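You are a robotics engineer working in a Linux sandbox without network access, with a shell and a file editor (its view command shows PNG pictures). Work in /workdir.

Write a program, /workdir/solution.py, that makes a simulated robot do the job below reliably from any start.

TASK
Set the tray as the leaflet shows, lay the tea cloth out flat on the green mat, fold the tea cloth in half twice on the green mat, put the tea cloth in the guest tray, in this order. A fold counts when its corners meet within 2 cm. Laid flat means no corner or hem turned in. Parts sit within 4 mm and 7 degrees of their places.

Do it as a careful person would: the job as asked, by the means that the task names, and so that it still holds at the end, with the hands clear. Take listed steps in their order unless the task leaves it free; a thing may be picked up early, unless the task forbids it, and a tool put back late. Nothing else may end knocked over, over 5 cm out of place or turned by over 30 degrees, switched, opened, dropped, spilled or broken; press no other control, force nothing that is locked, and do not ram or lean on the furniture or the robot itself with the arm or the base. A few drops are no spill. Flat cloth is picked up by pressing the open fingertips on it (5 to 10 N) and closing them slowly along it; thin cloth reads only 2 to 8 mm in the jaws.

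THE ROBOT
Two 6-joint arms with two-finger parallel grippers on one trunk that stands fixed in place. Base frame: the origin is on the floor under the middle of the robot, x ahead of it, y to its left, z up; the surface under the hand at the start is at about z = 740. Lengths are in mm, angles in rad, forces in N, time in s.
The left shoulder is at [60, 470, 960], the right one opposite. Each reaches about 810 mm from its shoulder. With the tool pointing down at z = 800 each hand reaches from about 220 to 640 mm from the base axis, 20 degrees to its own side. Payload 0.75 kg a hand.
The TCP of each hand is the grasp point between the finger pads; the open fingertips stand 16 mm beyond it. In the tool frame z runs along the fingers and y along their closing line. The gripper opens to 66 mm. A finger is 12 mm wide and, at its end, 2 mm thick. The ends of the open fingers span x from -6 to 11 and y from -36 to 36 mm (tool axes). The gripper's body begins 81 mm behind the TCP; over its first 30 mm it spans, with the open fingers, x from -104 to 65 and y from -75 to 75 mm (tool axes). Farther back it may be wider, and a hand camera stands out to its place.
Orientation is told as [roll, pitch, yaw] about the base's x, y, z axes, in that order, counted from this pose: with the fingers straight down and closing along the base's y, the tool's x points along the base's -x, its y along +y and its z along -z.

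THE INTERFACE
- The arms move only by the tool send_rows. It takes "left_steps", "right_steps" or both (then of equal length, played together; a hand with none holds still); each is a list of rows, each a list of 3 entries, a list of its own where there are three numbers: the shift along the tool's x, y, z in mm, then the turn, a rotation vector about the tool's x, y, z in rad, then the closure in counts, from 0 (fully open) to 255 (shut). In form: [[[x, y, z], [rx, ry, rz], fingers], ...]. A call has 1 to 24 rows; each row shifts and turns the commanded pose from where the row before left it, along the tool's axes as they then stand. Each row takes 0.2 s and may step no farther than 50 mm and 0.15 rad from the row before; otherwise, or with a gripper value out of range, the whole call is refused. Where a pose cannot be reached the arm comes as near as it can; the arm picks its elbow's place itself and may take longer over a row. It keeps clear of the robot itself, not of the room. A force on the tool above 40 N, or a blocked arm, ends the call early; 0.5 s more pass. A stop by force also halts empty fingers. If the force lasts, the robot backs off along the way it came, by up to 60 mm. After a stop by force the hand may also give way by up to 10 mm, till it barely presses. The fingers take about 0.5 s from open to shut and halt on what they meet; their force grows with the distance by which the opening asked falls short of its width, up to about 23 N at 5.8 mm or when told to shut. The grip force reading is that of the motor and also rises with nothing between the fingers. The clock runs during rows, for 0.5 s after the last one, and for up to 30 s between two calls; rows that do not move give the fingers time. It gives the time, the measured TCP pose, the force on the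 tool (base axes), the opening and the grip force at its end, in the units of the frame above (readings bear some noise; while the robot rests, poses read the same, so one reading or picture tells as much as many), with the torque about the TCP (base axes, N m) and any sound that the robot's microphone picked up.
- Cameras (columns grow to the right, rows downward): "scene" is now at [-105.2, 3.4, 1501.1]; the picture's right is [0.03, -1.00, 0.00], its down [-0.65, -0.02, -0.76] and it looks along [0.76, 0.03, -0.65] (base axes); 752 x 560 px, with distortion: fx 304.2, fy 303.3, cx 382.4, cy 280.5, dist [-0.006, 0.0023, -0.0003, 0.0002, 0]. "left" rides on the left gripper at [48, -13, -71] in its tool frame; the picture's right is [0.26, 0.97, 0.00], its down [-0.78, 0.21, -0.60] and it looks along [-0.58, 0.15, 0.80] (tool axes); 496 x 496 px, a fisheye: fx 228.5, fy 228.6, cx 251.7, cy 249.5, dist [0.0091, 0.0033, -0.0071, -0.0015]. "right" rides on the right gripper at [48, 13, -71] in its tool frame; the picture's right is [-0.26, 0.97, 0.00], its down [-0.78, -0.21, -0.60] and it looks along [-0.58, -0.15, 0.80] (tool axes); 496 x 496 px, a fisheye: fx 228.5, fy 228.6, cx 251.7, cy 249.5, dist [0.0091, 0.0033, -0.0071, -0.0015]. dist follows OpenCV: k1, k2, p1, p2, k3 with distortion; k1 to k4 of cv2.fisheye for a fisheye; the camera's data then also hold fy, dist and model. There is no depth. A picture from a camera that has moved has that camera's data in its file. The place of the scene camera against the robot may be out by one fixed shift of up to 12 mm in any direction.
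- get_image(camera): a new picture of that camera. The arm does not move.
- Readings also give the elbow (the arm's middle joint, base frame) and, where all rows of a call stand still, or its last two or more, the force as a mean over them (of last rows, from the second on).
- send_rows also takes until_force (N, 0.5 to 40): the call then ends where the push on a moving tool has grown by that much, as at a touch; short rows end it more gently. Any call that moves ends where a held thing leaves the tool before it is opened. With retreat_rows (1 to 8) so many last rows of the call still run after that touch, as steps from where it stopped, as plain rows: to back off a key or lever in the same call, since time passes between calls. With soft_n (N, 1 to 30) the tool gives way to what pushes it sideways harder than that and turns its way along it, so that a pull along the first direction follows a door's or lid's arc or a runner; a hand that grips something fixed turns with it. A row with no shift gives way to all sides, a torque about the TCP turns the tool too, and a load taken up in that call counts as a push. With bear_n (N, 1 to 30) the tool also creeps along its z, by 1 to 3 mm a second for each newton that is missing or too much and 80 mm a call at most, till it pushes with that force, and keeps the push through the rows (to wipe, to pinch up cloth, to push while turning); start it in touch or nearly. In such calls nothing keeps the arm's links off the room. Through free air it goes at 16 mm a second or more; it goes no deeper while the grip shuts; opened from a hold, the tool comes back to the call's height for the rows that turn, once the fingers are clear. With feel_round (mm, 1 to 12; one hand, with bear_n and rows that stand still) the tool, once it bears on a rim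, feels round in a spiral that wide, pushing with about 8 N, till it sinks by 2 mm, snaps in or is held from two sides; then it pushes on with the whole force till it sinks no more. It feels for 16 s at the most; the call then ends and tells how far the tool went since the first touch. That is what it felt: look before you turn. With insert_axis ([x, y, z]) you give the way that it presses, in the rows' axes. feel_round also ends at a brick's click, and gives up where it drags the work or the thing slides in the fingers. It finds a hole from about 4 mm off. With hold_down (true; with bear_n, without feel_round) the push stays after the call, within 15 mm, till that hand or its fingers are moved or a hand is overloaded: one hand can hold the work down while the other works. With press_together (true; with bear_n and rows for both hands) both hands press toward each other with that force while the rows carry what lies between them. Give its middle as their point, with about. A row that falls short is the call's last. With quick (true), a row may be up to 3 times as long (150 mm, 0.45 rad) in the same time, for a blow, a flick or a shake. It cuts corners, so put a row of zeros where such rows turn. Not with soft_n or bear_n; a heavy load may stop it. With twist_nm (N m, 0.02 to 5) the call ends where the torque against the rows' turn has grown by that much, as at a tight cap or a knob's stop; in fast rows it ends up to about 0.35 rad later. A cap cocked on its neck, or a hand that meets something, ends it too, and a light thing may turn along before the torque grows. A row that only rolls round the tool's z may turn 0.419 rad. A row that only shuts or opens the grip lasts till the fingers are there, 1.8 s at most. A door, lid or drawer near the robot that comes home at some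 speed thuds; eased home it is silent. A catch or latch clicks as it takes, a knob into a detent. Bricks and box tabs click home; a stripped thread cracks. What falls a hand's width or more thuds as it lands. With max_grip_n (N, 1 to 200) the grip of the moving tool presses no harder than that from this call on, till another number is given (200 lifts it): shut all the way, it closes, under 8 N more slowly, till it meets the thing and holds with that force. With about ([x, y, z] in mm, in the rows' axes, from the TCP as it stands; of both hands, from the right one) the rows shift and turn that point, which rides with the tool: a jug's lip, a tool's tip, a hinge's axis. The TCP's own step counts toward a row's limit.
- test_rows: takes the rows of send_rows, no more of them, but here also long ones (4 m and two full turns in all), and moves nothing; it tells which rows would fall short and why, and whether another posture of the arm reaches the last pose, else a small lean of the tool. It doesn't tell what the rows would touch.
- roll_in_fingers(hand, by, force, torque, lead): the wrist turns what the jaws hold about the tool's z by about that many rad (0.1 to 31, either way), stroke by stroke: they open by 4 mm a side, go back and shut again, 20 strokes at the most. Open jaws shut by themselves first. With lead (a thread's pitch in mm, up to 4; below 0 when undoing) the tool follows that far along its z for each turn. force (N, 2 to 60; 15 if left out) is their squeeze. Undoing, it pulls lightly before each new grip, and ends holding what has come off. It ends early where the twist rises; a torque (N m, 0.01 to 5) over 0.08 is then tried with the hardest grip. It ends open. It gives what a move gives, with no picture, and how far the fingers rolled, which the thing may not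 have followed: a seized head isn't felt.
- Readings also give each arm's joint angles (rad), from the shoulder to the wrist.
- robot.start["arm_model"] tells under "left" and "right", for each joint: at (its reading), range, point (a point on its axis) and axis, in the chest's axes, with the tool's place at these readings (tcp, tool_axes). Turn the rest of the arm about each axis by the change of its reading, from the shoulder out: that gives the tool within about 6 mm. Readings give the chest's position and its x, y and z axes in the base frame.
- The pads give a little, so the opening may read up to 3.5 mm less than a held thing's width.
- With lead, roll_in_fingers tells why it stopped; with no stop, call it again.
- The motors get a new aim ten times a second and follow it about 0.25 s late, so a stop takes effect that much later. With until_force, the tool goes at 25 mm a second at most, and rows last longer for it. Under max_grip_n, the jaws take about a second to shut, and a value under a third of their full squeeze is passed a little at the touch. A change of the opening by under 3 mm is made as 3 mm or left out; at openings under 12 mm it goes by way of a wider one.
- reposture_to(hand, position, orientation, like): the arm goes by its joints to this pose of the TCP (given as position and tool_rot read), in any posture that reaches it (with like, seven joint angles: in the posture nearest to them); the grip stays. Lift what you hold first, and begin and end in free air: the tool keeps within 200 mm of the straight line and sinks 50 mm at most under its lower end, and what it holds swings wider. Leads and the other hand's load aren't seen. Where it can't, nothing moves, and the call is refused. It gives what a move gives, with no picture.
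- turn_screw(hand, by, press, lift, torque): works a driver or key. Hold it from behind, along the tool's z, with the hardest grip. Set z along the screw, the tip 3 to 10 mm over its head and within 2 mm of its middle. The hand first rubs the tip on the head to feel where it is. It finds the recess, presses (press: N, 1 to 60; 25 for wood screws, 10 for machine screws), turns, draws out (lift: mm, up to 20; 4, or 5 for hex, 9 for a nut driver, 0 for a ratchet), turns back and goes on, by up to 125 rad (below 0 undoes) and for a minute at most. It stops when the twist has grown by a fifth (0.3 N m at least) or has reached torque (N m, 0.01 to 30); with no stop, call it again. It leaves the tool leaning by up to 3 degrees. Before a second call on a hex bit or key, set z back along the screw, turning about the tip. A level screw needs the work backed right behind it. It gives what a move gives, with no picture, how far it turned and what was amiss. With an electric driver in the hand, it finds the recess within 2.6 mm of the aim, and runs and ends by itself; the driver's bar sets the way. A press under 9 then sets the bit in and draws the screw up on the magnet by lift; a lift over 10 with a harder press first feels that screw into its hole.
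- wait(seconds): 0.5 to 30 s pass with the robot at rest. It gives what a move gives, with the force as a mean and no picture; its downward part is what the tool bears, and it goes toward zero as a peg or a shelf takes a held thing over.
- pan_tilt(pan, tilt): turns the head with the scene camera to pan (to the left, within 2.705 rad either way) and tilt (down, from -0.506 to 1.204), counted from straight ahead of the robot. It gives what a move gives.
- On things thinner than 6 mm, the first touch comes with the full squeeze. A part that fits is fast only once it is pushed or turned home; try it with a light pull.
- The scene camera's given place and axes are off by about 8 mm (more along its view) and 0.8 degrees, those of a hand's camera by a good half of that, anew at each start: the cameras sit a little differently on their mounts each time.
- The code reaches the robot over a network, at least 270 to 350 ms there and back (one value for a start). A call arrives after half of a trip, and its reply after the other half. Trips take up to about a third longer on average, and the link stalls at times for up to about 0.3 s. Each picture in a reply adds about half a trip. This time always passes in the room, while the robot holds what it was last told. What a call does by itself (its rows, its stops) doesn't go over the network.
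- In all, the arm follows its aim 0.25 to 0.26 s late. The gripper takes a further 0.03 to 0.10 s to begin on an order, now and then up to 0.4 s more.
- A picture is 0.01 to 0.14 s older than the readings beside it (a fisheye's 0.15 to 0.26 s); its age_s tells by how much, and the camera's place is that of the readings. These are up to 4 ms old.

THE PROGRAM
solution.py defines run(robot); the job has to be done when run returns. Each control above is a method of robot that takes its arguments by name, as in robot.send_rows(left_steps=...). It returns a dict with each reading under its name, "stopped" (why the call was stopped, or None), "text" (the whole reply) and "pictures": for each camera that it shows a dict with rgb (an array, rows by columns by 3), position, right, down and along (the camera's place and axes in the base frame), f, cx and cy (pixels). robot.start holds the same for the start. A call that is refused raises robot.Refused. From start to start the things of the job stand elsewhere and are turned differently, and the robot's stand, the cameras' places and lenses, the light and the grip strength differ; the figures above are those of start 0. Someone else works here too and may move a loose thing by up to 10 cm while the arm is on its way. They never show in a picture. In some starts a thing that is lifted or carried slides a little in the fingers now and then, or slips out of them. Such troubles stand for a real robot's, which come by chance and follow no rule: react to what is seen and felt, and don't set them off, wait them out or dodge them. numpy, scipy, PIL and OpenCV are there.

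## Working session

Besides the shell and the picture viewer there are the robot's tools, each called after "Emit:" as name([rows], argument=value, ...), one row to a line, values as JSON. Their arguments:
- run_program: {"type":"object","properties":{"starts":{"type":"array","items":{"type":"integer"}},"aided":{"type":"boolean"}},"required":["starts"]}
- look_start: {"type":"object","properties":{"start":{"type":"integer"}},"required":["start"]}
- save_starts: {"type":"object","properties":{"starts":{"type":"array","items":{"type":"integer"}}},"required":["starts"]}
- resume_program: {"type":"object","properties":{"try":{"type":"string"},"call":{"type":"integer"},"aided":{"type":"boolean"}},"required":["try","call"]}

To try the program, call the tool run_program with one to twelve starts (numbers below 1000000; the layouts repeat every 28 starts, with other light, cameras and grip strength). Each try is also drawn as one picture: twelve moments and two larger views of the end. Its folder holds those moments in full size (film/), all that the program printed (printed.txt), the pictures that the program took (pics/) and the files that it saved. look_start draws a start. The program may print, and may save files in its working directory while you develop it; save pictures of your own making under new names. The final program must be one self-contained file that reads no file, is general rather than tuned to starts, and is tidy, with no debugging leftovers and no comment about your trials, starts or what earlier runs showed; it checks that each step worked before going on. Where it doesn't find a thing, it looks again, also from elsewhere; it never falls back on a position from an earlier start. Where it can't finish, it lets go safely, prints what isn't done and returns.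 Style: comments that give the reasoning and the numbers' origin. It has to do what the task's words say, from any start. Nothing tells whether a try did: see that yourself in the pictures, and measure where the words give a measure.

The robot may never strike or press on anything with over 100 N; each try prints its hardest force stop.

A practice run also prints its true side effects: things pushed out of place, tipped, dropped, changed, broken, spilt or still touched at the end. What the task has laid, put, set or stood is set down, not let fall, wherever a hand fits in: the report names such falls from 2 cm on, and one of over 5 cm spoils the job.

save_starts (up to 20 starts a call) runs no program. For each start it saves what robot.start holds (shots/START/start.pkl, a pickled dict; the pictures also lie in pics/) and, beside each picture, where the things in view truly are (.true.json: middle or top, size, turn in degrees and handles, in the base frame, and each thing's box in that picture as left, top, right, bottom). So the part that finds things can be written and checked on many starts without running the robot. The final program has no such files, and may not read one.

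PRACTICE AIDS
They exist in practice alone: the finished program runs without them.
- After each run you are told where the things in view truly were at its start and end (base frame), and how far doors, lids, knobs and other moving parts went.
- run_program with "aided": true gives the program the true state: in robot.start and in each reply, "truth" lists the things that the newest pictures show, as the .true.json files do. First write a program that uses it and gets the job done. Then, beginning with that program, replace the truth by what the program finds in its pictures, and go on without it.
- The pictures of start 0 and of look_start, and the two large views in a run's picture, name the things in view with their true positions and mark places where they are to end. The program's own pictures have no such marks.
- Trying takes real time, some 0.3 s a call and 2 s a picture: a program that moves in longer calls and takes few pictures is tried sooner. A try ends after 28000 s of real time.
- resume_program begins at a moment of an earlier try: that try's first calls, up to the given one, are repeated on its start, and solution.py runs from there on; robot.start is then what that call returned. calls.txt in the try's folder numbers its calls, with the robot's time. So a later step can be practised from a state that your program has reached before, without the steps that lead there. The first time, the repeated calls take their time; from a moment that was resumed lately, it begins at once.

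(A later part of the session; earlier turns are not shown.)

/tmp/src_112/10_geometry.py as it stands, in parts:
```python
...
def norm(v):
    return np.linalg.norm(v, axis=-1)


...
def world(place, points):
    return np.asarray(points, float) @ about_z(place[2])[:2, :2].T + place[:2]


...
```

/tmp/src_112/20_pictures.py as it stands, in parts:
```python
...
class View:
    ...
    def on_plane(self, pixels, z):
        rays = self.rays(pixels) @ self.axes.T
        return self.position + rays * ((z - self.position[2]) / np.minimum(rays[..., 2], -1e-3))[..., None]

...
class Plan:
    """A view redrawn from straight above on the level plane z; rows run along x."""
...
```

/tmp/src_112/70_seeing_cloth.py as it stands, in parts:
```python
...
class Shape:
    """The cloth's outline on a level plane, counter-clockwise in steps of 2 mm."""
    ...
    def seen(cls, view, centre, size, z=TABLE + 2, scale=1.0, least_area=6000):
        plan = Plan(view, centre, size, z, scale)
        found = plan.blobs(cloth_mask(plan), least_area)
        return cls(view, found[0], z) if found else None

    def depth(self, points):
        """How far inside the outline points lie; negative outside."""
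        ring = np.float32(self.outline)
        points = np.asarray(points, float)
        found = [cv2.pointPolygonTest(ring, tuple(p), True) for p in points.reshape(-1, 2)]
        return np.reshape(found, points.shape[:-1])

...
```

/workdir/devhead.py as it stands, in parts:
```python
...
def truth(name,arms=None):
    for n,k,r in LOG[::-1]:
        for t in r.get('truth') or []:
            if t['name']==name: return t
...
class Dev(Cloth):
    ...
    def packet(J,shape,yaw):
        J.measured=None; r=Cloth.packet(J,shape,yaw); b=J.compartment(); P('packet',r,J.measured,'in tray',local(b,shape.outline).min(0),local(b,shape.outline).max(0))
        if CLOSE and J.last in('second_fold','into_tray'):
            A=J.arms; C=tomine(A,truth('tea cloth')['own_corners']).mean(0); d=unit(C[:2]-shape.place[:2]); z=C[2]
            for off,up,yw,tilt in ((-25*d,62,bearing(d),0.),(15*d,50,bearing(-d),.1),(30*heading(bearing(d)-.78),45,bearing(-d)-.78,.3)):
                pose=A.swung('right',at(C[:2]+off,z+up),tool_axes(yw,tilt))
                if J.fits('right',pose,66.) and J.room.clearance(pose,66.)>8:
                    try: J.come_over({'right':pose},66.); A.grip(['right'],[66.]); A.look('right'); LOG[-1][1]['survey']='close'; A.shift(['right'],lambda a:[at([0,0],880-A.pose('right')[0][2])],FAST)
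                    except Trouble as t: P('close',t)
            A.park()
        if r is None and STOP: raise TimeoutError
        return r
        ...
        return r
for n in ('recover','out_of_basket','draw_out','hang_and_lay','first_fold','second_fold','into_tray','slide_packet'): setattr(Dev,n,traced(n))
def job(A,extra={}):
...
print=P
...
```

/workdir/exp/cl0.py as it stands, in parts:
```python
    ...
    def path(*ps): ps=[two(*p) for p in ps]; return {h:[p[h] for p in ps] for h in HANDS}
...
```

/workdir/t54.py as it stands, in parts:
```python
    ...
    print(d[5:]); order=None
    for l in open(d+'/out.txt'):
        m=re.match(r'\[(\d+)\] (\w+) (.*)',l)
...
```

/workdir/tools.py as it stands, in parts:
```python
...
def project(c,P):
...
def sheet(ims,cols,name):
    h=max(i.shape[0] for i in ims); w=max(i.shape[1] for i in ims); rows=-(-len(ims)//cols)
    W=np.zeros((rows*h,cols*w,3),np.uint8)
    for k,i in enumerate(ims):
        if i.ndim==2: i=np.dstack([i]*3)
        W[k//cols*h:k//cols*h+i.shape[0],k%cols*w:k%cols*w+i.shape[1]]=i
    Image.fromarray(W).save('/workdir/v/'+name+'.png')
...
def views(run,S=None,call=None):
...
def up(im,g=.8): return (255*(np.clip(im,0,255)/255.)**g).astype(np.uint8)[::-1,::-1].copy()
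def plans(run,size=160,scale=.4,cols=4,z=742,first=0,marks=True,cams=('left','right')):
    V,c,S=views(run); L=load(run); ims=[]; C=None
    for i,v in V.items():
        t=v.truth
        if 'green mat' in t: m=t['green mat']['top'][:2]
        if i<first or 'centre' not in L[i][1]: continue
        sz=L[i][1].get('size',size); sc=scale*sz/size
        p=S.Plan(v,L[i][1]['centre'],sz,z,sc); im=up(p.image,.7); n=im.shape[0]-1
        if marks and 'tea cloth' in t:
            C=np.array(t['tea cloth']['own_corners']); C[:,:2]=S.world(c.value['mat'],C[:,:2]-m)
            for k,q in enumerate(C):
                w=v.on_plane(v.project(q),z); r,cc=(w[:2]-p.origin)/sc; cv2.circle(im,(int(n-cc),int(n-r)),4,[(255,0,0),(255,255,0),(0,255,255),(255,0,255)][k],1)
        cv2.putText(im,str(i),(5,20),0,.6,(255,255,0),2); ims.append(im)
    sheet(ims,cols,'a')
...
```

View /workdir/v/a.png

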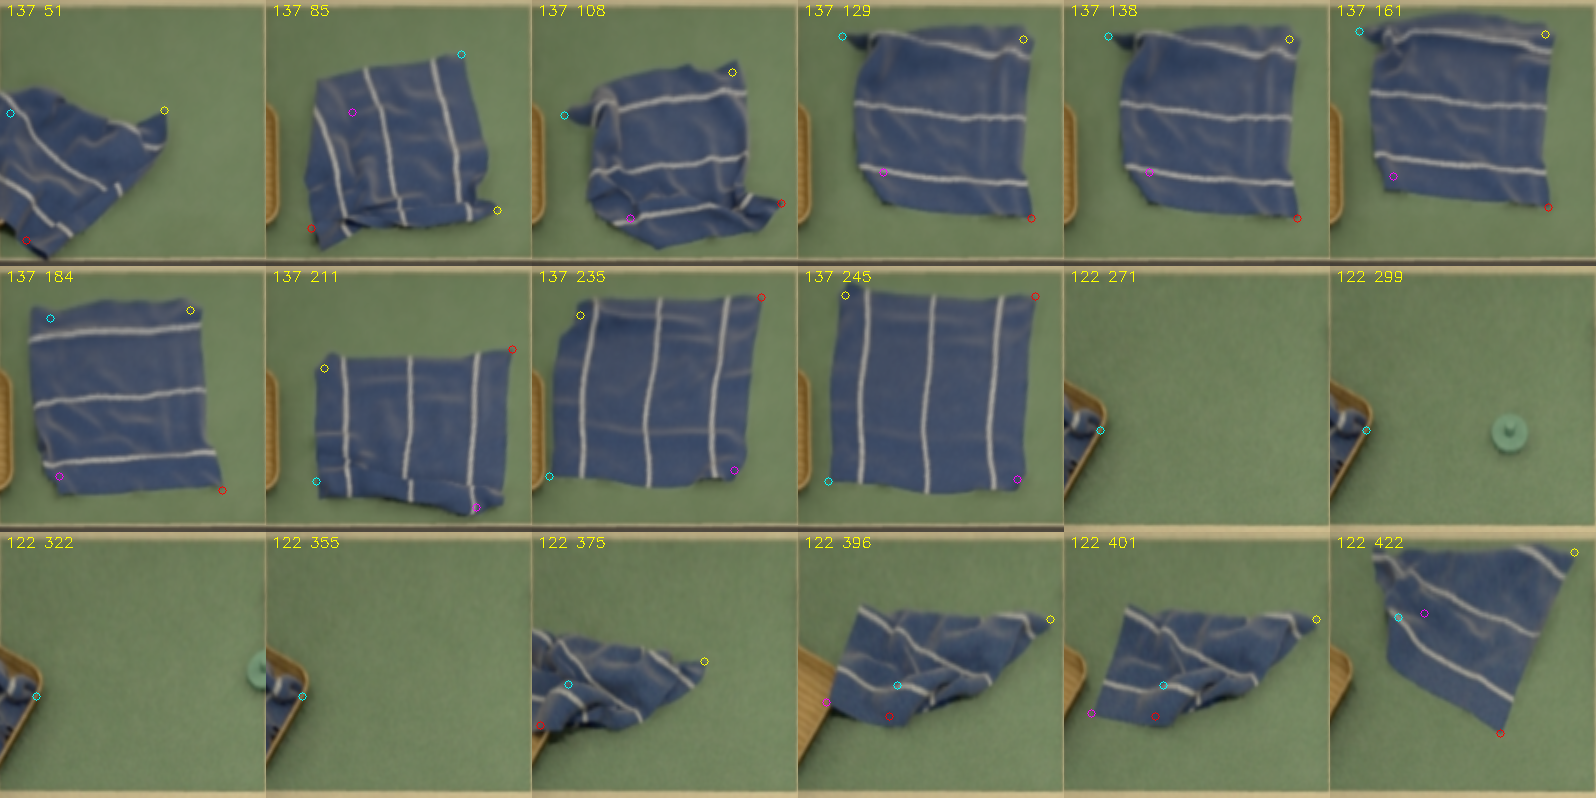

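```bash
cd /workdir; cat > t70.py <<'E'
from tools import *
import sys
ims=[]
for run,lo,hi in (('112_start133',30,172),('112_start137',30,255),('112_start131',30,300)):
    V,c,S=views(run+'/'); m=next(w.truth['green mat']['top'][:2] for w in V.values() if 'green mat' in w.truth)
    n=0
    for i,v in V.items():
        if not lo<=i<=hi or v.name=='scene' or 'tea cloth' not in v.truth: continue
        C=np.array(v.truth['tea cloth']['own_corners']); C[:,:2]=S.world(c.value['mat'],C[:,:2]-m)
        for k in (1,3):
            if np.linalg.norm(C[k]-v.position)<270 and np.linalg.norm((C[k]-v.position)[:2])<200:
                p=S.Plan(v,C[k][:2],110,742,.5); im=up(p.image,.7); nn=im.shape[0]-1
                w=v.on_plane(v.project(C[k]),742); r,cc=(w[:2]-p.origin)/.5; cv2.circle(im,(int(nn-cc),int(nn-r)),3,(255,255,0),1)
                cv2.putText(im,'%s %d c%d z%d'%(run[-3:],i,k,C[k][2]),(5,15),0,.5,(255,255,0),1); ims.append(im)
print(len(ims)); sheet(ims,7,'a')
E
python3 t70.py; ls runs | awk -F_ '{print $1}' | uniq -c | tail -32 | tr '\n' ' '
```

```text
29
      1 081       1 082      12 083      12 084      12 085       1 086       1 087       1 088       1 089       1 090       1 091       1 092       1 093       1 094       1 095       1 096       1 097       1 098       1 099       1 100       1 101       1 102       1 103       1 104       1 105      12 106       1 107       1 108       1 109      12 110      12 111      12 112 
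```

View /workdir/v/a.png

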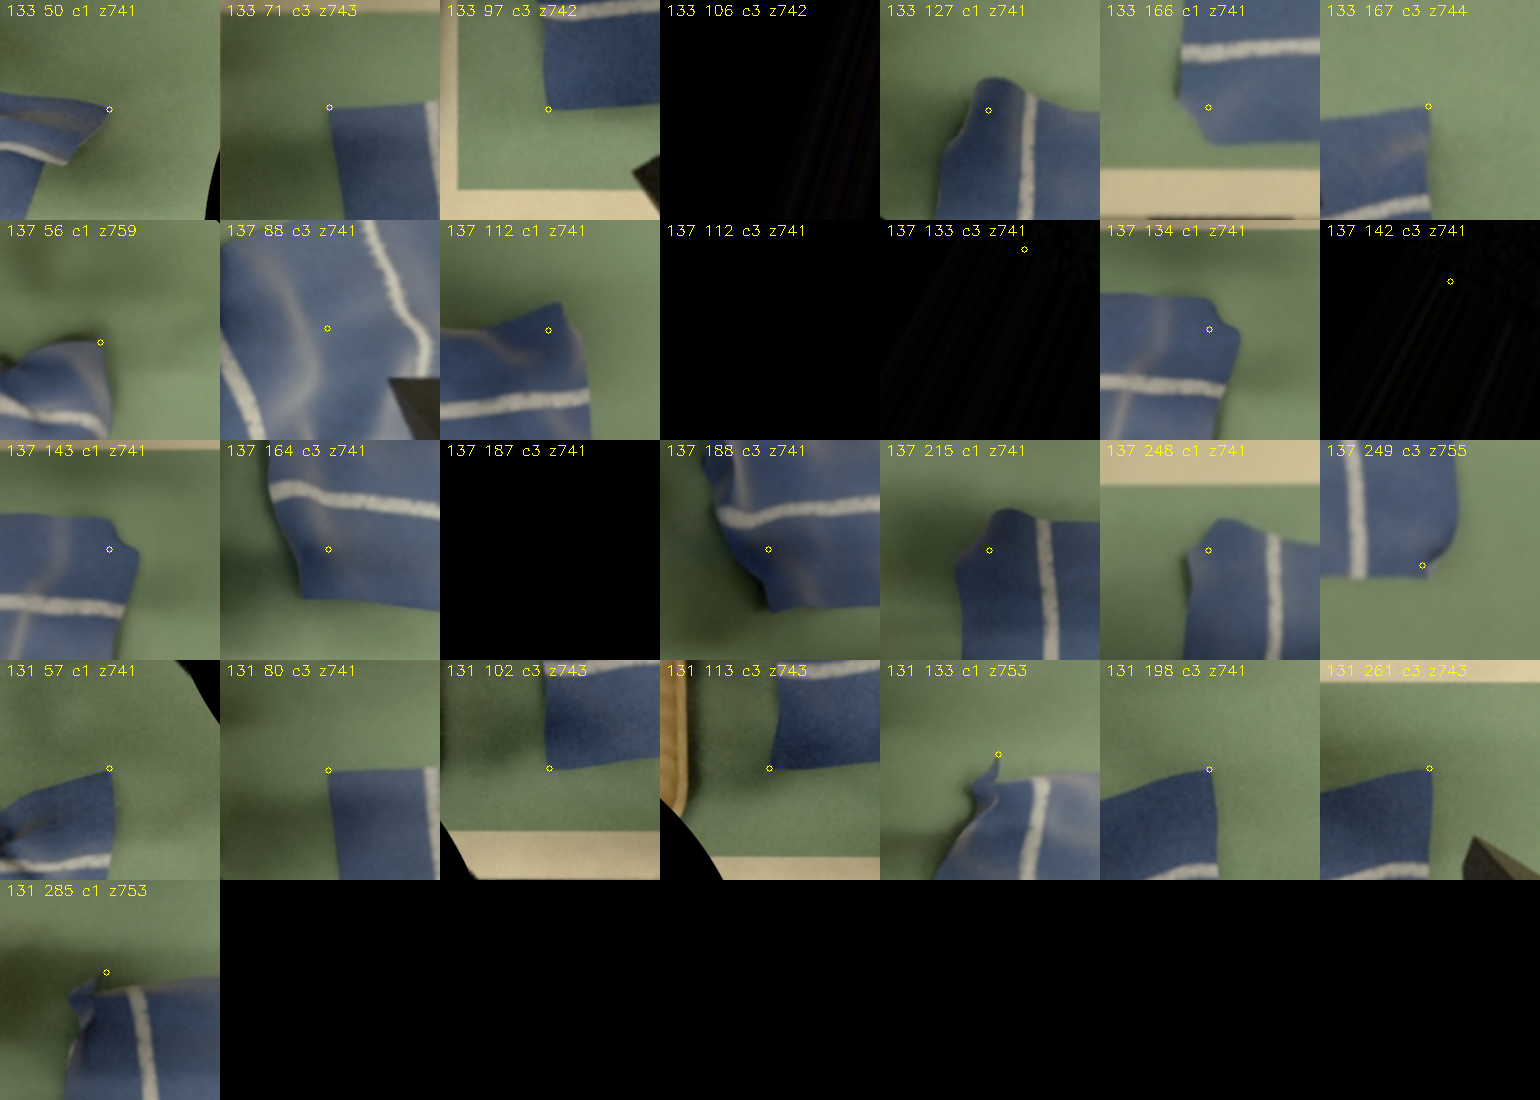

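```bash
cd /workdir; nproc; cat > t71.py <<'E'
from tools import *
import sys,re,os
from multiprocessing import Pool
def one(d):
    run=os.path.basename(d)
    try:
        txt=open(d+'/out.txt').read()
        if 'hang_and_lay' not in txt: return ''
        V,c,S=views(run+'/'); m=next(w.truth['green mat']['top'][:2] for w in V.values() if 'green mat' in w.truth)
    except Exception as e: return run+' '+repr(e)
    out=[]
    for line in txt.splitlines():
        g=re.match(r'\[(\d+)\] SURVEY (\w+)',line)
        if g:
            i=int(g[1]); i=min((j for j in V if V[j].name=='scene'),key=lambda j:abs(j-i)); v=V[i]
            if g[2] in('second_fold',): break
            if 'tea cloth' not in v.truth: continue
            C=np.array(v.truth['tea cloth']['own_corners']); C[:,:2]=S.world(c.value['mat'],C[:,:2]-m)
            sh=S.Shape.seen(v,c.value['mat'][:2],(560,1300))
            if sh is None: continue
            w=v.on_plane(v.project(C),742)[:,:2]
            if g[2]!='in': out.append('%s[%s]%.2f'%(g[2][:2],' '.join('%d%s'%(max(x,0),'^'*(z>750)) for x,z in zip(sh.depth(w),C[:,2])),sh.area/9e4))
            last=w
        g=re.match(r"\[(\d+)\] > hang_and_lay (\w+) (\w+) (\{.*\})",line)
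        if g:
            h=eval(g[4]); ks=[np.linalg.norm(last-h[k],axis=1) for k in('left','right')]
            out.append('<'+''.join(str(k.argmin()) if k.min()<35 else '?' for k in ks)+g[2][0]+'>')
        if '> first_fold' in line: out.append('FOLD'); break
    return run+' '+' '.join(out)
ds=[d for r in sys.argv[1:] for d in sorted(glob.glob(f'runs/{r}_*'))]
with Pool(4) as p:
    for s in p.map(one,ds):
        if s: print(s)
E
time python3 t71.py 083 084 085 106 110 111 112 2>&1 | cut -c1-520
```

```text
2
multiprocessing.pool.RemoteTraceback: 
"""
Traceback (most recent call last):
  File "/workdir/t71.py", line 22, in one
    if g[2]!='in': out.append('%s[%s]%.2f'%(g[2][:2],' '.join('%d%s'%(max(x,0),'^'*(z>750)) for x,z in zip(sh.depth(w),C[:,2])),sh.area/9e4))
                                                     ~~~~~~~~^^^^^^^^^^^^^^^^^^^^^^^^^^^^^^^^^^^^^^^^^^^^^^^^^^^^^^^^^^^^^^^^^^
  File "/workdir/t71.py", line 22, in <genexpr>
    if g[2]!='in': out.append('%s[%s]%.2f'%(g[2][:2],' '.join('%d%s'%(max(x,0),'^'*(z>750)) for x,z in zip(sh.depth(w),C[:,2])),sh.area/9e4))
                                                                               ~~~^^~~~~~~
TypeError: can't multiply sequence by non-int of type 'numpy.bool'
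"""

The above exception was the direct cause of the following exception:

Traceback (most recent call last):
  File "/workdir/t71.py", line 32, in <module>
    for s in p.map(one,ds):
             ~~~~~^^^^^^^^
TypeError: can't multiply sequence by non-int of type 'numpy.bool'
real	0m6.812s
user	0m9.553s
sys	0m2.992s
```

```bash
cd /workdir; sed -i "s/'^'\*(z>750)/'^'*int(z>750)/; s/Pool(4)/Pool(2)/" t71.py; time python3 t71.py 083 084 085 106 110 111 112 2>&1 | cut -c1-420
```

```text
083_start1 ou[0 46 0 25]0.40 dr[0 47 4 35]0.40 <0?T> ha[0 49 9 6]0.45 <02T> ha[0 0 14^ 0]0.30 <02T> re[0 0 14^ 0]0.30 <02T> re[0 0 14^ 0]0.30 <02T> re[0 0 14^ 0]0.30 <02T> re[0 0 14^ 0]0.30 <02T> ha[0^ 0 0 0]0.30 <?2T> ha[0^ 24 0 0]0.30 <?2T> ha[0^ 8 0 0]0.28 <?2T> re[0^ 8 0 0]0.28 <?2T> re[0^ 8 0 0]0.28 <?2T> re[0^ 8 0 0]0.28 <?2T> re[0^ 8 0 0]0.28 <??T> ha[0 67 16 0]0.44
083_start14 ou[0 27 0 26]0.39 <02T> ha[0 11 0 14]0.36 <03F> ha[0 65 0 7]0.76 <?2T> ha[0 25 0 2]0.61 <03F> ha[0 50 0 0]0.74 <23T> re[0 51 0 0]0.74 <23T> ha[0^ 0 11 0]0.80 st[0^ 0 12 0]0.85 st[0 0 8 0]0.86 st[0 0 9 0]0.90 st[0 0 7 0]0.87 st[0 0 0 0]0.92 st[0 0 5 0]0.90 <30T> ha[0 43 0 0]0.87
083_start16 ou[0 6 0 12]0.39 dr[0 4 0 2]0.46 <0?T> re[0 0 0^ 36]0.28 <02T> re[0 0 0^ 35]0.28 <??T> ha[0 0 0 35]0.37 <12F> ha[0 19 0 20]0.80 <?2F> ha[0^ 10 0 17]0.78 <?2F> ha[0 9 0 6]0.78 <01T> ha[0 10 0 0]0.91 <30T> ha[0 11 0 0]0.94
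083_start17 ou[0 2 0 22]0.42 <12T> re[0 2 0 22]0.42 <?2F> re[0 2 0 23]0.42 <12T> re[0 2 0 23]0.42 <?2F> re[0 2 0 23]0.42 <12T> re[0 1 0 23]0.42 <?2F> re[0 2 0 22]0.42 <12T> re[0 1 0 22]0.42 <12T> re[0 2 0 23]0.42 <?2F> re[0 1 0 23]0.42
083_start18 ou[0 0 37 0]0.49 <01T> ha[0^ 0 0 0]0.50 <01T> re[0 0 0 0]0.53 <01T> ha[0 0^ 10 0]0.73 <01T> ha[0 0^ 2 0]0.67 <32F> ha[0 0^ 2^ 0]0.78 <01T> ha[0 0^ 0 0]0.85 st[0 0^ 0 0]0.92 st[0 0^ 0 0]0.94 st[0 0^ 0 0]0.95 FOLD
083_start2 ou[0 0 0 0^]0.36 dr[0^ 31 0 0]0.42 <??T> ha[0 80 0 0]0.53 <02T> re[0 31 0 0]0.32 <02T> re[0^ 17 0^ 0]0.24 <?2T> ha[0 0 0^ 0^]0.33 <02T> ha[0 0 0 0]0.36 <0?T> ha[0 2 0^ 0^]0.37 <02T> ha[0^ 6 0^ 0^]0.25 dr[1 3 0^ 0]0.22 dr[0^ 8 0 0^]0.27 dr[0^ 20 0 22^]0.24
083_start21 ou[0 1 0 26]0.44 <?2F> ha[0 0 0 0]0.45 <01T> ha[0 0 21 0]0.69 <01T> ha[0^ 0 0 0]0.76 <31T> ha[0 0 0 0]0.46 <32F> ha[0 0 0 0]0.68 <01T> ha[0 0 0 0]0.85 st[0 0 0 0]0.92 st[0 0 0 0]0.94 st[0 0 0 0]0.94 st[0 0 0 0]0.95 FOLD
083_start22 ou[0^ 0 0 17]0.44 <?2T> ha[25^ 75 0^ 0]0.53 <32F> ha[0 0 0 0]0.87 st[0 0 0 0]0.93 st[0 0 0 0]0.93 st[0 0 0 0]0.94 st[0 0 0 0]0.95 st[0 0 0 0^]0.93 <01T> ha[0 0 0 0^]0.89 st[0 0 0 0^]0.94 st[0 0 0 0^]0.96 FOLD
083_start24 FileNotFoundError(2, 'No such file or directory')
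083_start26 ou[0 0 0 19]0.44 <12T> re[0 3 0 16]0.42 <12T> ha[10^ 12 0 0]0.50 <?3F> ha[0 54 0 0]0.70 <03F> ha[0 39 0 0]0.77 <23T> ha[0 0 0 0]0.90 st[0 0 0 0]0.95 FOLD
083_start8 ou[0^ 0 50 0]0.49 dr[0 0 29 0]0.55 <01T> ha[0 0 0 0]0.88 st[0 0 0 0]0.94 st[0 0 0 0]0.96 FOLD
083_start9 ou[0 21 0 25]0.42 <?2F> re[0 21 0 24]0.42 <?2F> re[0 21 0 24]0.42 <?2F> re[0 21 0 24]0.42 <?2F> re[0 22 0 24]0.42
084_start1 ou[0 0 12 0]0.55 <01T> ha[0 0 0 0]0.79 st[0 0 0 0]0.85 st[0 0 0 0]0.89 st[0 0 0 0]0.93 st[0 0 0 0]0.93 st[0 0 0 0]0.93 st[0 0 0 0]0.93 <01T> ha[0 0 0 0]0.89 st[0 0 0 0]0.95 FOLD
084_start14 ou[0 0 17 0^]0.54 <01T> ha[0 0 0 0]0.78 <01T> ha[0 0 0 0]0.79 <30T> ha[0 0 0 0]0.94 st[0 0 0 0]0.97 FOLD
084_start17 ou[0 0 43^ 0]0.59 <01T> ha[0 2 0 0]0.84 <30T> ha[0 0 0 0]0.94 st[0 0 0 0]0.98 FOLD
084_start18 ou[0 0 56^ 0]0.58 <01T> re[0^ 0 56^ 0]0.57 <01T> re[0^ 0 53 0]0.53 <?1F> ha[0 0 40 0]0.52 <30T> ha[0 0 0 0]0.84 <30T> ha[0 0 0 0^]0.85 <01T> re[0 0 0 0^]0.61
084_start21 ou[0 0 37 0]0.45 <01T> ha[0^ 0 0 5]0.47 <01T> re[0 0 0 0]0.46 <01T> ha[0 7 0 0]0.39 <01T> ha[27 0 0 0]0.40 <?1T> ha[0 0 0 0]0.38 <?2F> ha[38 0 0 13]0.40
084_start43 ou[0 0 62 0^]0.47 <01T> ha[19 0 3 0]0.45 <?2F> ha[0^ 0 0 51]0.62 <12T> ha[0^ 0 0 0]0.84 st[0^ 0 0 0]0.89 st[0^ 0 0 0]0.91 st[0^ 0 0 0]0.95 FOLD
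084_start9 ou[0 0 84 0]0.59 <?1T> ha[0 19 0 8]0.65 <0?T> ha[0 11 0 0]0.58 <0?T> ha[0 10 7 0]0.54 <0?T> ha[0 8 24 0]0.49 <0?T> ha[0 0 11 0]0.44
085_start14 ou[0 0 38 0^]0.64 <01T> ha[0 0 0 0]0.89 st[0 0 0 0]0.96 FOLD
085_start16 ou[0^ 0 59 0]0.46 <01T> ha[0^ 6 33 0]0.41 dr[0 19 20 0]0.43 re[0 17 19 0]0.43 dr[0 6 34 0^]0.42 <01T> re[0 9 13 0]0.33 dr[0 0 2^ 0]0.44 dr[0 0 4^ 0]0.41 dr[0 0 1^ 0]0.38 dr[0 0 5^ 0]0.41 <12T> re[0 0 5^ 0]0.41 re[0 0 5^ 0]0.41 <12T> re[0^ 12 9 0^]0.37
085_start17 ou[0 0 35^ 0]0.48 <01T> ha[0^ 0 8 0]0.75 <32F> ha[0 0 12 0]0.82 <01T> ha[0^ 0 3 0]0.83 <30T> ha[0^ 0 0^ 0]0.92 <01T> re[0 4 0^ 0]0.86 re[0 4 0^ 0]0.86 re[0 3 0^ 0]0.86 re[0 3 0^ 0]0.86 re[0 3 0^ 0]0.86 <30T> ha[0 8 0^ 0]0.88 st[0 7 0^ 0]0.92 st[0 8 0^ 0]0.91
085_start18 ou[0 0^ 82 0]0.66 <01T> ha[0 0 0 0]0.77 <30T> ha[0 0 0 0]0.92 re[0 0 0 0]0.92 st[0 0 0 0]0.94 st[0 0 0 0]0.96 st[0 0 0 0]0.97 FOLD
085_start2 ou[0^ 0 48 0]0.48 dr[0 0 66 0]0.69 <01T> ha[0 0 0 0]0.77 <01T> ha[0 0 0 0]0.72 <12T> re[0 0 0 0]0.72 <1?T> ha[0 0 0^ 0]0.76 st[0 0 0^ 0]0.76 st[0 0 3^ 0]0.73 <23T> ha[0 0^ 0^ 8]0.73 <30T> ha[0 20 0 13]0.81 <30T> ha[0 0^ 0^ 12]0.73 <01T> ha[0^ 0 0^ 0]0.73
085_start21 ou[0 0 39^ 0]0.47 <01T> ha[0 0 0 0]0.80 <30T> ha[0 0^ 0 0]0.85 st[0 0 0 0]0.94 st[0 0 0 0]0.96 FOLD
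085_start26 ou[1 0 27 0]0.68 <01T> ha[0 0 0 0]0.84 <12T> ha[0 0 0 0]0.94 st[0 0 0 0]0.97 FOLD
085_start8 ou[0^ 0 3^ 0]0.45 dr[0 0 0 0]0.44 <01T> ha[2 0 0 0]0.43 <31T> re[68 0 7 2^]0.50 <3?T> ha[96 0 0 7]0.60 <31T> ha[45 10 0 0]0.48 <3?T> ha[79 2 0 0]0.57 <32F> ha[0 0 0^ 0]0.83 st[0 0 0^ 0]0.85 st[0 0 0 0]0.86 st[0 0 0 0]0.92 st[0 0 0 0]0.92 st[0 0 0 0]0.93 dr[0 0 0 2]0.73
085_start9 ou[0 0 14 0]0.55 <01T> ha[0 0 0 0]0.87 st[0 0 0 0]0.90 st[0 0 0 0]0.94 st[0 0 0 0]0.96 FOLD
106_start29 ou[0 0 29 0]0.57 <01T> ha[0 0 0 0]0.89 st[0 0 0 0]0.96 st[0 0 0 0]0.97 FOLD
106_start30 ou[0^ 0 30^ 0]0.44 dr[0 1 33 0]0.58 ro[0 1 32 0^]0.58 <01T> ha[0^ 0 0 0]0.78 st[0 0 0 0]0.88 st[0 0 0 0]0.89 st[0 0 1 0]0.91 st[0 0 1 0]0.92 st[0 0 1 0]0.93 st[0 0 1 0]0.93 <12T> ha[0 0 0 2]0.89 st[0 0 0 1]0.88 re[0 0 0 1]0.88 re[0 0 0 1]0.88 re[0 0 0 1]0.88 re[0 0 0 1]0.88 re[0 0 0 1]0.88 re[0 0 0 1]0.89 st[0 0 0 1]0.88 st[0 0 0 2]0.90 st[0 0 0 1]0.92 st[0 0 0 1]0.90 st[0 0 0 2]0.89 st[0 0 0 2]0.90 <12T>
106_start36 ou[0 0 27^ 0]0.45 dr[0 0 41^ 2^]0.52 ro[0 0 41^ 0^]0.53 <01T> ha[0 0 0 0]0.85 st[0 0 0 0]0.95 FOLD
106_start37 ou[0 0 49 0]0.63 <01T> ha[0^ 0 0 0]0.86 st[0 0 0 0]0.89 st[0 0 0 0]0.97 FOLD
106_start44 ou[0 0 13 0]0.52 ro[0 0 15 0]0.53 <01T> ha[0 0 0 0]0.83 st[0 0 0 0]0.89 st[0 0 0 0]0.93 st[0 0 0 0]0.96 FOLD
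106_start45 ou[0 0 27^ 0]0.58 <01T> ha[0^ 0 0 15]0.81 st[0 0 0 15]0.87 st[0 0 0 13]0.91 st[0 0 0 11]0.92 st[0 0 0 12]0.94 <12T> ha[0 0 0^ 0]0.90 st[0 0^ 0^ 0]0.90 st[0 0 0 0]0.96 FOLD
106_start49 ou[0 0 37 0]0.48 <01T> ha[0 0 0 0]0.58 <32F> ha[0 0 0 0]0.89 st[0 0 0 0]0.94 st[0 0 0 0]0.94 st[0 0 0 0]0.94 st[0 0 0 0]0.95 st[0 0 0 0]0.95 FOLD
106_start50 ou[0 0 58 0]0.61 <01T> ha[0^ 0 0 0]0.91 st[0^ 0 0 0]0.94 st[0 0 0 0]0.96 FOLD
106_start54 ou[0 0 50^ 0]0.56 <01T> ha[0^ 0 0 0]0.82 st[0 0 0 0]0.85 st[0 0 0 0]0.87 <30T> ha[0^ 0 0 0]0.95 st[0 0 0 0]0.97 FOLD
110_start57 ou[0 0 46 0]0.59 <01T> ha[0^ 0 90 0]0.65 <30T> ha[0 0 0 0]0.94 st[0 0 0 0]0.97 FOLD
110_start58 ou[0 0 39 0]0.48 dr[0 0 44^ 0]0.69 ro[0 0 41^ 0^]0.70 <01T> ha[0^ 0 0 0]0.89 st[0 0 0 0]0.94 st[0 0 0 0]0.96 FOLD
110_start60 ou[0 0 43^ 0]0.65 <01T> ha[0^ 0 0 0]0.86 st[0 0 0 0]0.96 FOLD
110_start64 ou[0 0 10 0]0.49 dr[0 0 43 1^]0.59 ro[0 0 43 0^]0.61 <01T> ha[0 0^ 0 0]0.77 <30T> ha[0 0 0 0]0.92 st[0 0 0 0]0.98 FOLD
110_start65 ou[0 0^ 38^ 0]0.56 <01T> ha[0 0 41 0]0.69 <30T> ha[0 0 0 0]0.93 st[0 0 0 0]0.96 FOLD
110_start70 ou[0 0^ 14 0^]0.55 <01T> ha[0^ 0^ 0 0]0.78 st[0^ 0^ 0 0]0.82 <30T> ha[0 0 0 0]0.89 st[0 0 0 0]0.91 <23T> ha[0 0 0 0]0.90 st[0^ 0 0 0]0.93 st[0 0 0 0]0.95 FOLD
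110_start72 ou[0 0 53^ 0]0.57 ro[0 0 53^ 0]0.58 <01T> ha[0 0 0 0]0.80 st[0 0 0 0]0.82 st[0 0 0 0]0.89 st[0 0 0 0]0.88 st[0 0 0 0]0.86 st[0 0 0 0]0.87 <30T> ha[0 0 0 0]0.93 st[0 0 0 0]0.98 FOLD
110_start73 ou[0 0 65 0]0.67 <01T> ha[0 0 0 0]0.88 st[0 0 0 0]0.92 st[0 0 0 0]0.96 FOLD
110_start74 ou[0 0 81^ 0]0.64 <01T> ha[0^ 0 0 0]0.77 st[0 0 0 0]0.85 st[0 0 0 0]0.88 <30T> ha[0 0 0 0]0.92 st[0 0 0 0]0.95 st[0 0 0 0]0.96 FOLD
110_start77 ou[0 0 21^ 0]0.56 <01T> ha[0^ 0 0 0]0.86 st[0 0 0 0]0.94 st[0 0 0 0]0.96 FOLD
110_start78 ou[0 0 55 0^]0.49 <01T> ha[0 0 0 0]0.71 <32F> ha[0 0^ 0 0]0.87 st[0 0 0 0]0.87 st[0 0 0 0]0.93 st[0 0 0 0^]0.91 <01T> ha[0 0 0 0]0.90 st[0 0 0 0]0.93 st[0 0 0 0]0.96 FOLD
110_start82 ou[0 0 22 0]0.52 <01T> ha[0 0 5 0]0.76 st[0 0 0 0]0.81 st[0 0 3 0]0.85 st[0 0 4 0]0.90 st[0 0 3 0]0.92 st[0 0 4 0]0.95 st[0 0 3 0]0.93 st[0 0 4 0]0.93 <30T> ha[0 0 0 0]0.95 st[0 0 0 0]0.97 FOLD
111_start100 ou[0 0 15 0]0.49 dr[0 0 15 0]0.52 ro[0 0 15 0]0.52 <01T> ha[0 0 0 0]0.82 <12T> ha[0 0 0 0]0.83 <23T> ha[0 0 0 0]0.95 <12T> re[0 0 0 0]0.93 <30T> ha[0 0 0 0]0.84 <21F> ha[0 0 0^ 0]0.93 st[0 0 0^ 0]0.97 FOLD
111_start101 ou[0 0 29^ 0]0.53 <01T> ha[0^ 0 0 0]0.74 <30T> ha[0 0 0 0]0.92 <21F> ha[0 5 0 0]0.90 st[0 7 0 0]0.88 st[0 4 0 0]0.94 st[0 0 0 0]0.93 st[0 0 0 0]0.92 st[0 0 0 0]0.92 <30T> ha[0^ 0^ 16 0]0.84 st[0 0^ 1 0]0.80 st[0 0^ 7 0]0.80 st[0 0^ 4 0]0.89 <01T> ha[0 0 0 0]0.93 <12T> ha[0 0 0 0]0.93
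111_start85 ou[0 0 27 0]0.57 <01T> ha[0^ 0 0 24]0.79 <?0T> ha[0^ 0 0 10]0.89 st[0^ 0 0 4]0.89 st[0 0 0 5]0.95 st[0 0 0 5]0.95 st[0 0 0 5]0.96 st[0 0 0 5]0.96 FOLD
111_start86 ou[0 0 45 0]0.49 dr[0 0 45 0]0.70 ro[0 0 44 0]0.70 <01T> ha[0 0 0 0]0.88 <12T> ha[0 0 0 0]0.87 st[0 0 0 0]0.95 st[0 0 0 0]0.96 FOLD
111_start88 ou[0 0 61 0]0.63 <01T> ha[0 0 0 0]0.88 <30T> ha[0 0 0 0]0.95 st[0 0 0 0]0.97 FOLD
111_start90 ou[0 0 57^ 0]0.52 ro[0 0 36^ 0]0.56 <01T> ha[0 0 0 0]0.91 <30T> ha[0 0 0 4]0.92 st[0 0 0 0]0.93 st[0 0 0 0]0.95 st[0 0 0 0]0.97 FOLD
111_start92 ou[48^ 0 50^ 0]0.47 dr[0 0 82 0^]0.60 ro[0 0 85 0^]0.61 <01T> ha[0 0 0 0]0.76 <30T> ha[0 11 0 0]0.91 st[0 5 0 0]0.96 st[0 0 0 0]0.96 st[0 0 0 0]0.98 FOLD
111_start93 ou[0 0 42 0]0.69 <01T> ha[0 0 0 0]0.87 <12T> ha[0 8 0 0]0.88 st[0 4 0 0]0.93 st[0 0 0 0]0.94 st[0 0 0 0]0.93 st[0 0 0 0]0.95 FOLD
111_start96 ou[0 0 32 0]0.60 ro[0 0 36 0]0.63 <01T> ha[0 0 0 52]0.86 <01T> ha[0^ 0 0 37]0.88 <01T> ha[0^ 0 0 24]0.89 <01T> ha[0 0 0 43]0.85 <?0T> ha[0 0 0 35]0.85 <21F> ha[0 0 0 19]0.90 <23T> ha[0 0 0 22]0.88 st[0 0 0 21]0.88 st[0 0 0 22]0.93 st[0 0 0 21]0.89 st[0 0 0 19]0.90
111_start97 ou[0 0 36 0]0.60 <01T> ha[0^ 0 0 0]0.79 <30T> ha[0 0 0 0]0.91 st[0^ 0 0 0]0.90 st[0 0 0 0]0.97 FOLD
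111_start98 ou[0 0 37 0^]0.69 <01T> ha[0 0 0 0]0.81 <30T> ha[0 0 0 0]0.93 st[0 0 0 0]0.96 FOLD
112_start112 ou[0 0 49 0]0.54 <01T> ha[0^ 0 0 0]0.88 <12T> ha[0 0 0 0]0.80 <01T> ha[0^ 0 0 0]0.78 <12T> ha[0 0 0 0]0.72 <23T> ha[0 0 0^ 0]0.91 <30T> ha[0 0 0 0]0.85 st[0 0^ 0^ 0]0.93 st[0 0 0 0]0.96 FOLD
112_start115 ou[0 0 79 0]0.57 <01T> ha[0 0 0 0]0.89 <30T> ha[0^ 0 0 0]0.93 st[0 0 0 0]0.97 st[0 0 0 0]0.98 FOLD
112_start119 ou[0 0^ 50 0]0.60 <01T> ha[0^ 0 0 0]0.85 <30T> ha[0 0 0 0]0.92 st[0^ 0 0 0]0.91 st[0 0 0 0]0.97 FOLD
112_start122 ou[5^ 0 58^ 0]0.35 dr[15 0 50 0^]0.43 ro[14 0 50 0]0.42 <?1F> ha[0 0 17 56]0.61 <01T> ha[0 0 0 0]0.91 <12T> ha[0 0 0 0]0.84 st[0 0 0 0]0.94 st[0 0 0 0]0.96
112_start123 ou[0 0 34^ 0]0.57 <01T> ha[0^ 0 0 0]0.70 <01T> ha[0^ 0 0 21]0.72 <30T> ha[0 13 0 0]0.67 <3?T> ha[0 35 0 0]0.50 <23T> ha[1 0^ 0 0^]0.70 <23T> ha[0 5 0 3]0.76 st[0 9 0 3]0.80 st[0 8 0 2]0.90 st[0 8 0 2]0.90 st[0 9 0 3]0.90 st[0 9 0 3]0.91 <23T> ha[0 0 0 4]0.75 <23T> ha[0 0 0^ 0]0.64
112_start127 ou[0 0 60 0^]0.49 <01T> ha[0 0 1 0]0.89 <30T> ha[0 0 0 0]0.91 st[0 0 0 0]0.96 FOLD
112_start130 ou[0 0 42 0]0.63 <01T> ha[0 0 0 0]0.89 <30T> ha[0 0 0 0]0.93 st[0 0 0 0]0.97 st[0 0 0 0]0.97 FOLD
112_start131 ou[0 0 13 0]0.52 ro[0 0 21 0]0.57 <01T> ha[0 0 0 0]0.81 <30T> ha[0 0 0 0]0.90 <23T> ha[0 0^ 0 0]0.83 <12T> ha[0 0 0^ 0]0.88 st[0 0^ 0^ 0]0.88 st[0 0^ 0^ 0]0.87 st[0 1^ 0^ 0]0.88 st[0 0^ 0^ 0]0.89 st[0 1^ 0^ 0]0.86 <03F> ha[0 0^ 0^ 0]0.84 st[0 0^ 0^ 0]0.85 st[0 0^ 0^ 0]0.89 st[0 0^ 0^ 0]0.86 st[0 1^ 0^ 0]0.87 st[0 1^ 0^ 0]0.87 <23T> ha[0 0^ 0 0]0.86 <10F> ha[0 0^ 0 0]0.94
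112_start133 ou[0 0 40 0]0.66 <01T> ha[0 0 0 0]0.78 <30T> ha[0 24 0 0]0.91 <23T> ha[0 13 0 0]0.89 <12T> ha[0 6 0 0]0.93 st[0 7 0 0]0.93 st[0 7 0 0]0.95 FOLD
112_start136 ou[0 0 64^ 0]0.52 dr[0 0 70 0]0.72 ro[0 0 75 0^]0.72 <01T> ha[0 0 0 0]0.90 <30T> ha[0 0 0 0]0.94 st[0 0 0 0]0.96 st[0 0 0 0]0.97 FOLD
112_start137 ou[9 0^ 30 0]0.59 <?1T> ha[0^ 0 0 56]0.70 <??T> ha[0^ 13 0 22]0.68 <21F> ha[0 10 0 28]0.77 <21F> re[0 10 0 28]0.77 <21F> ha[0 9 0 17]0.79 <30T> ha[0 11 14 12]0.82 <23T> ha[0 10 0 9]0.71 <10F> ha[0 9 0 6^]0.89 st[0 9 0 5^]0.95 FOLD
real	0m57.428s
user	1m37.911s
sys	0m10.207s
```

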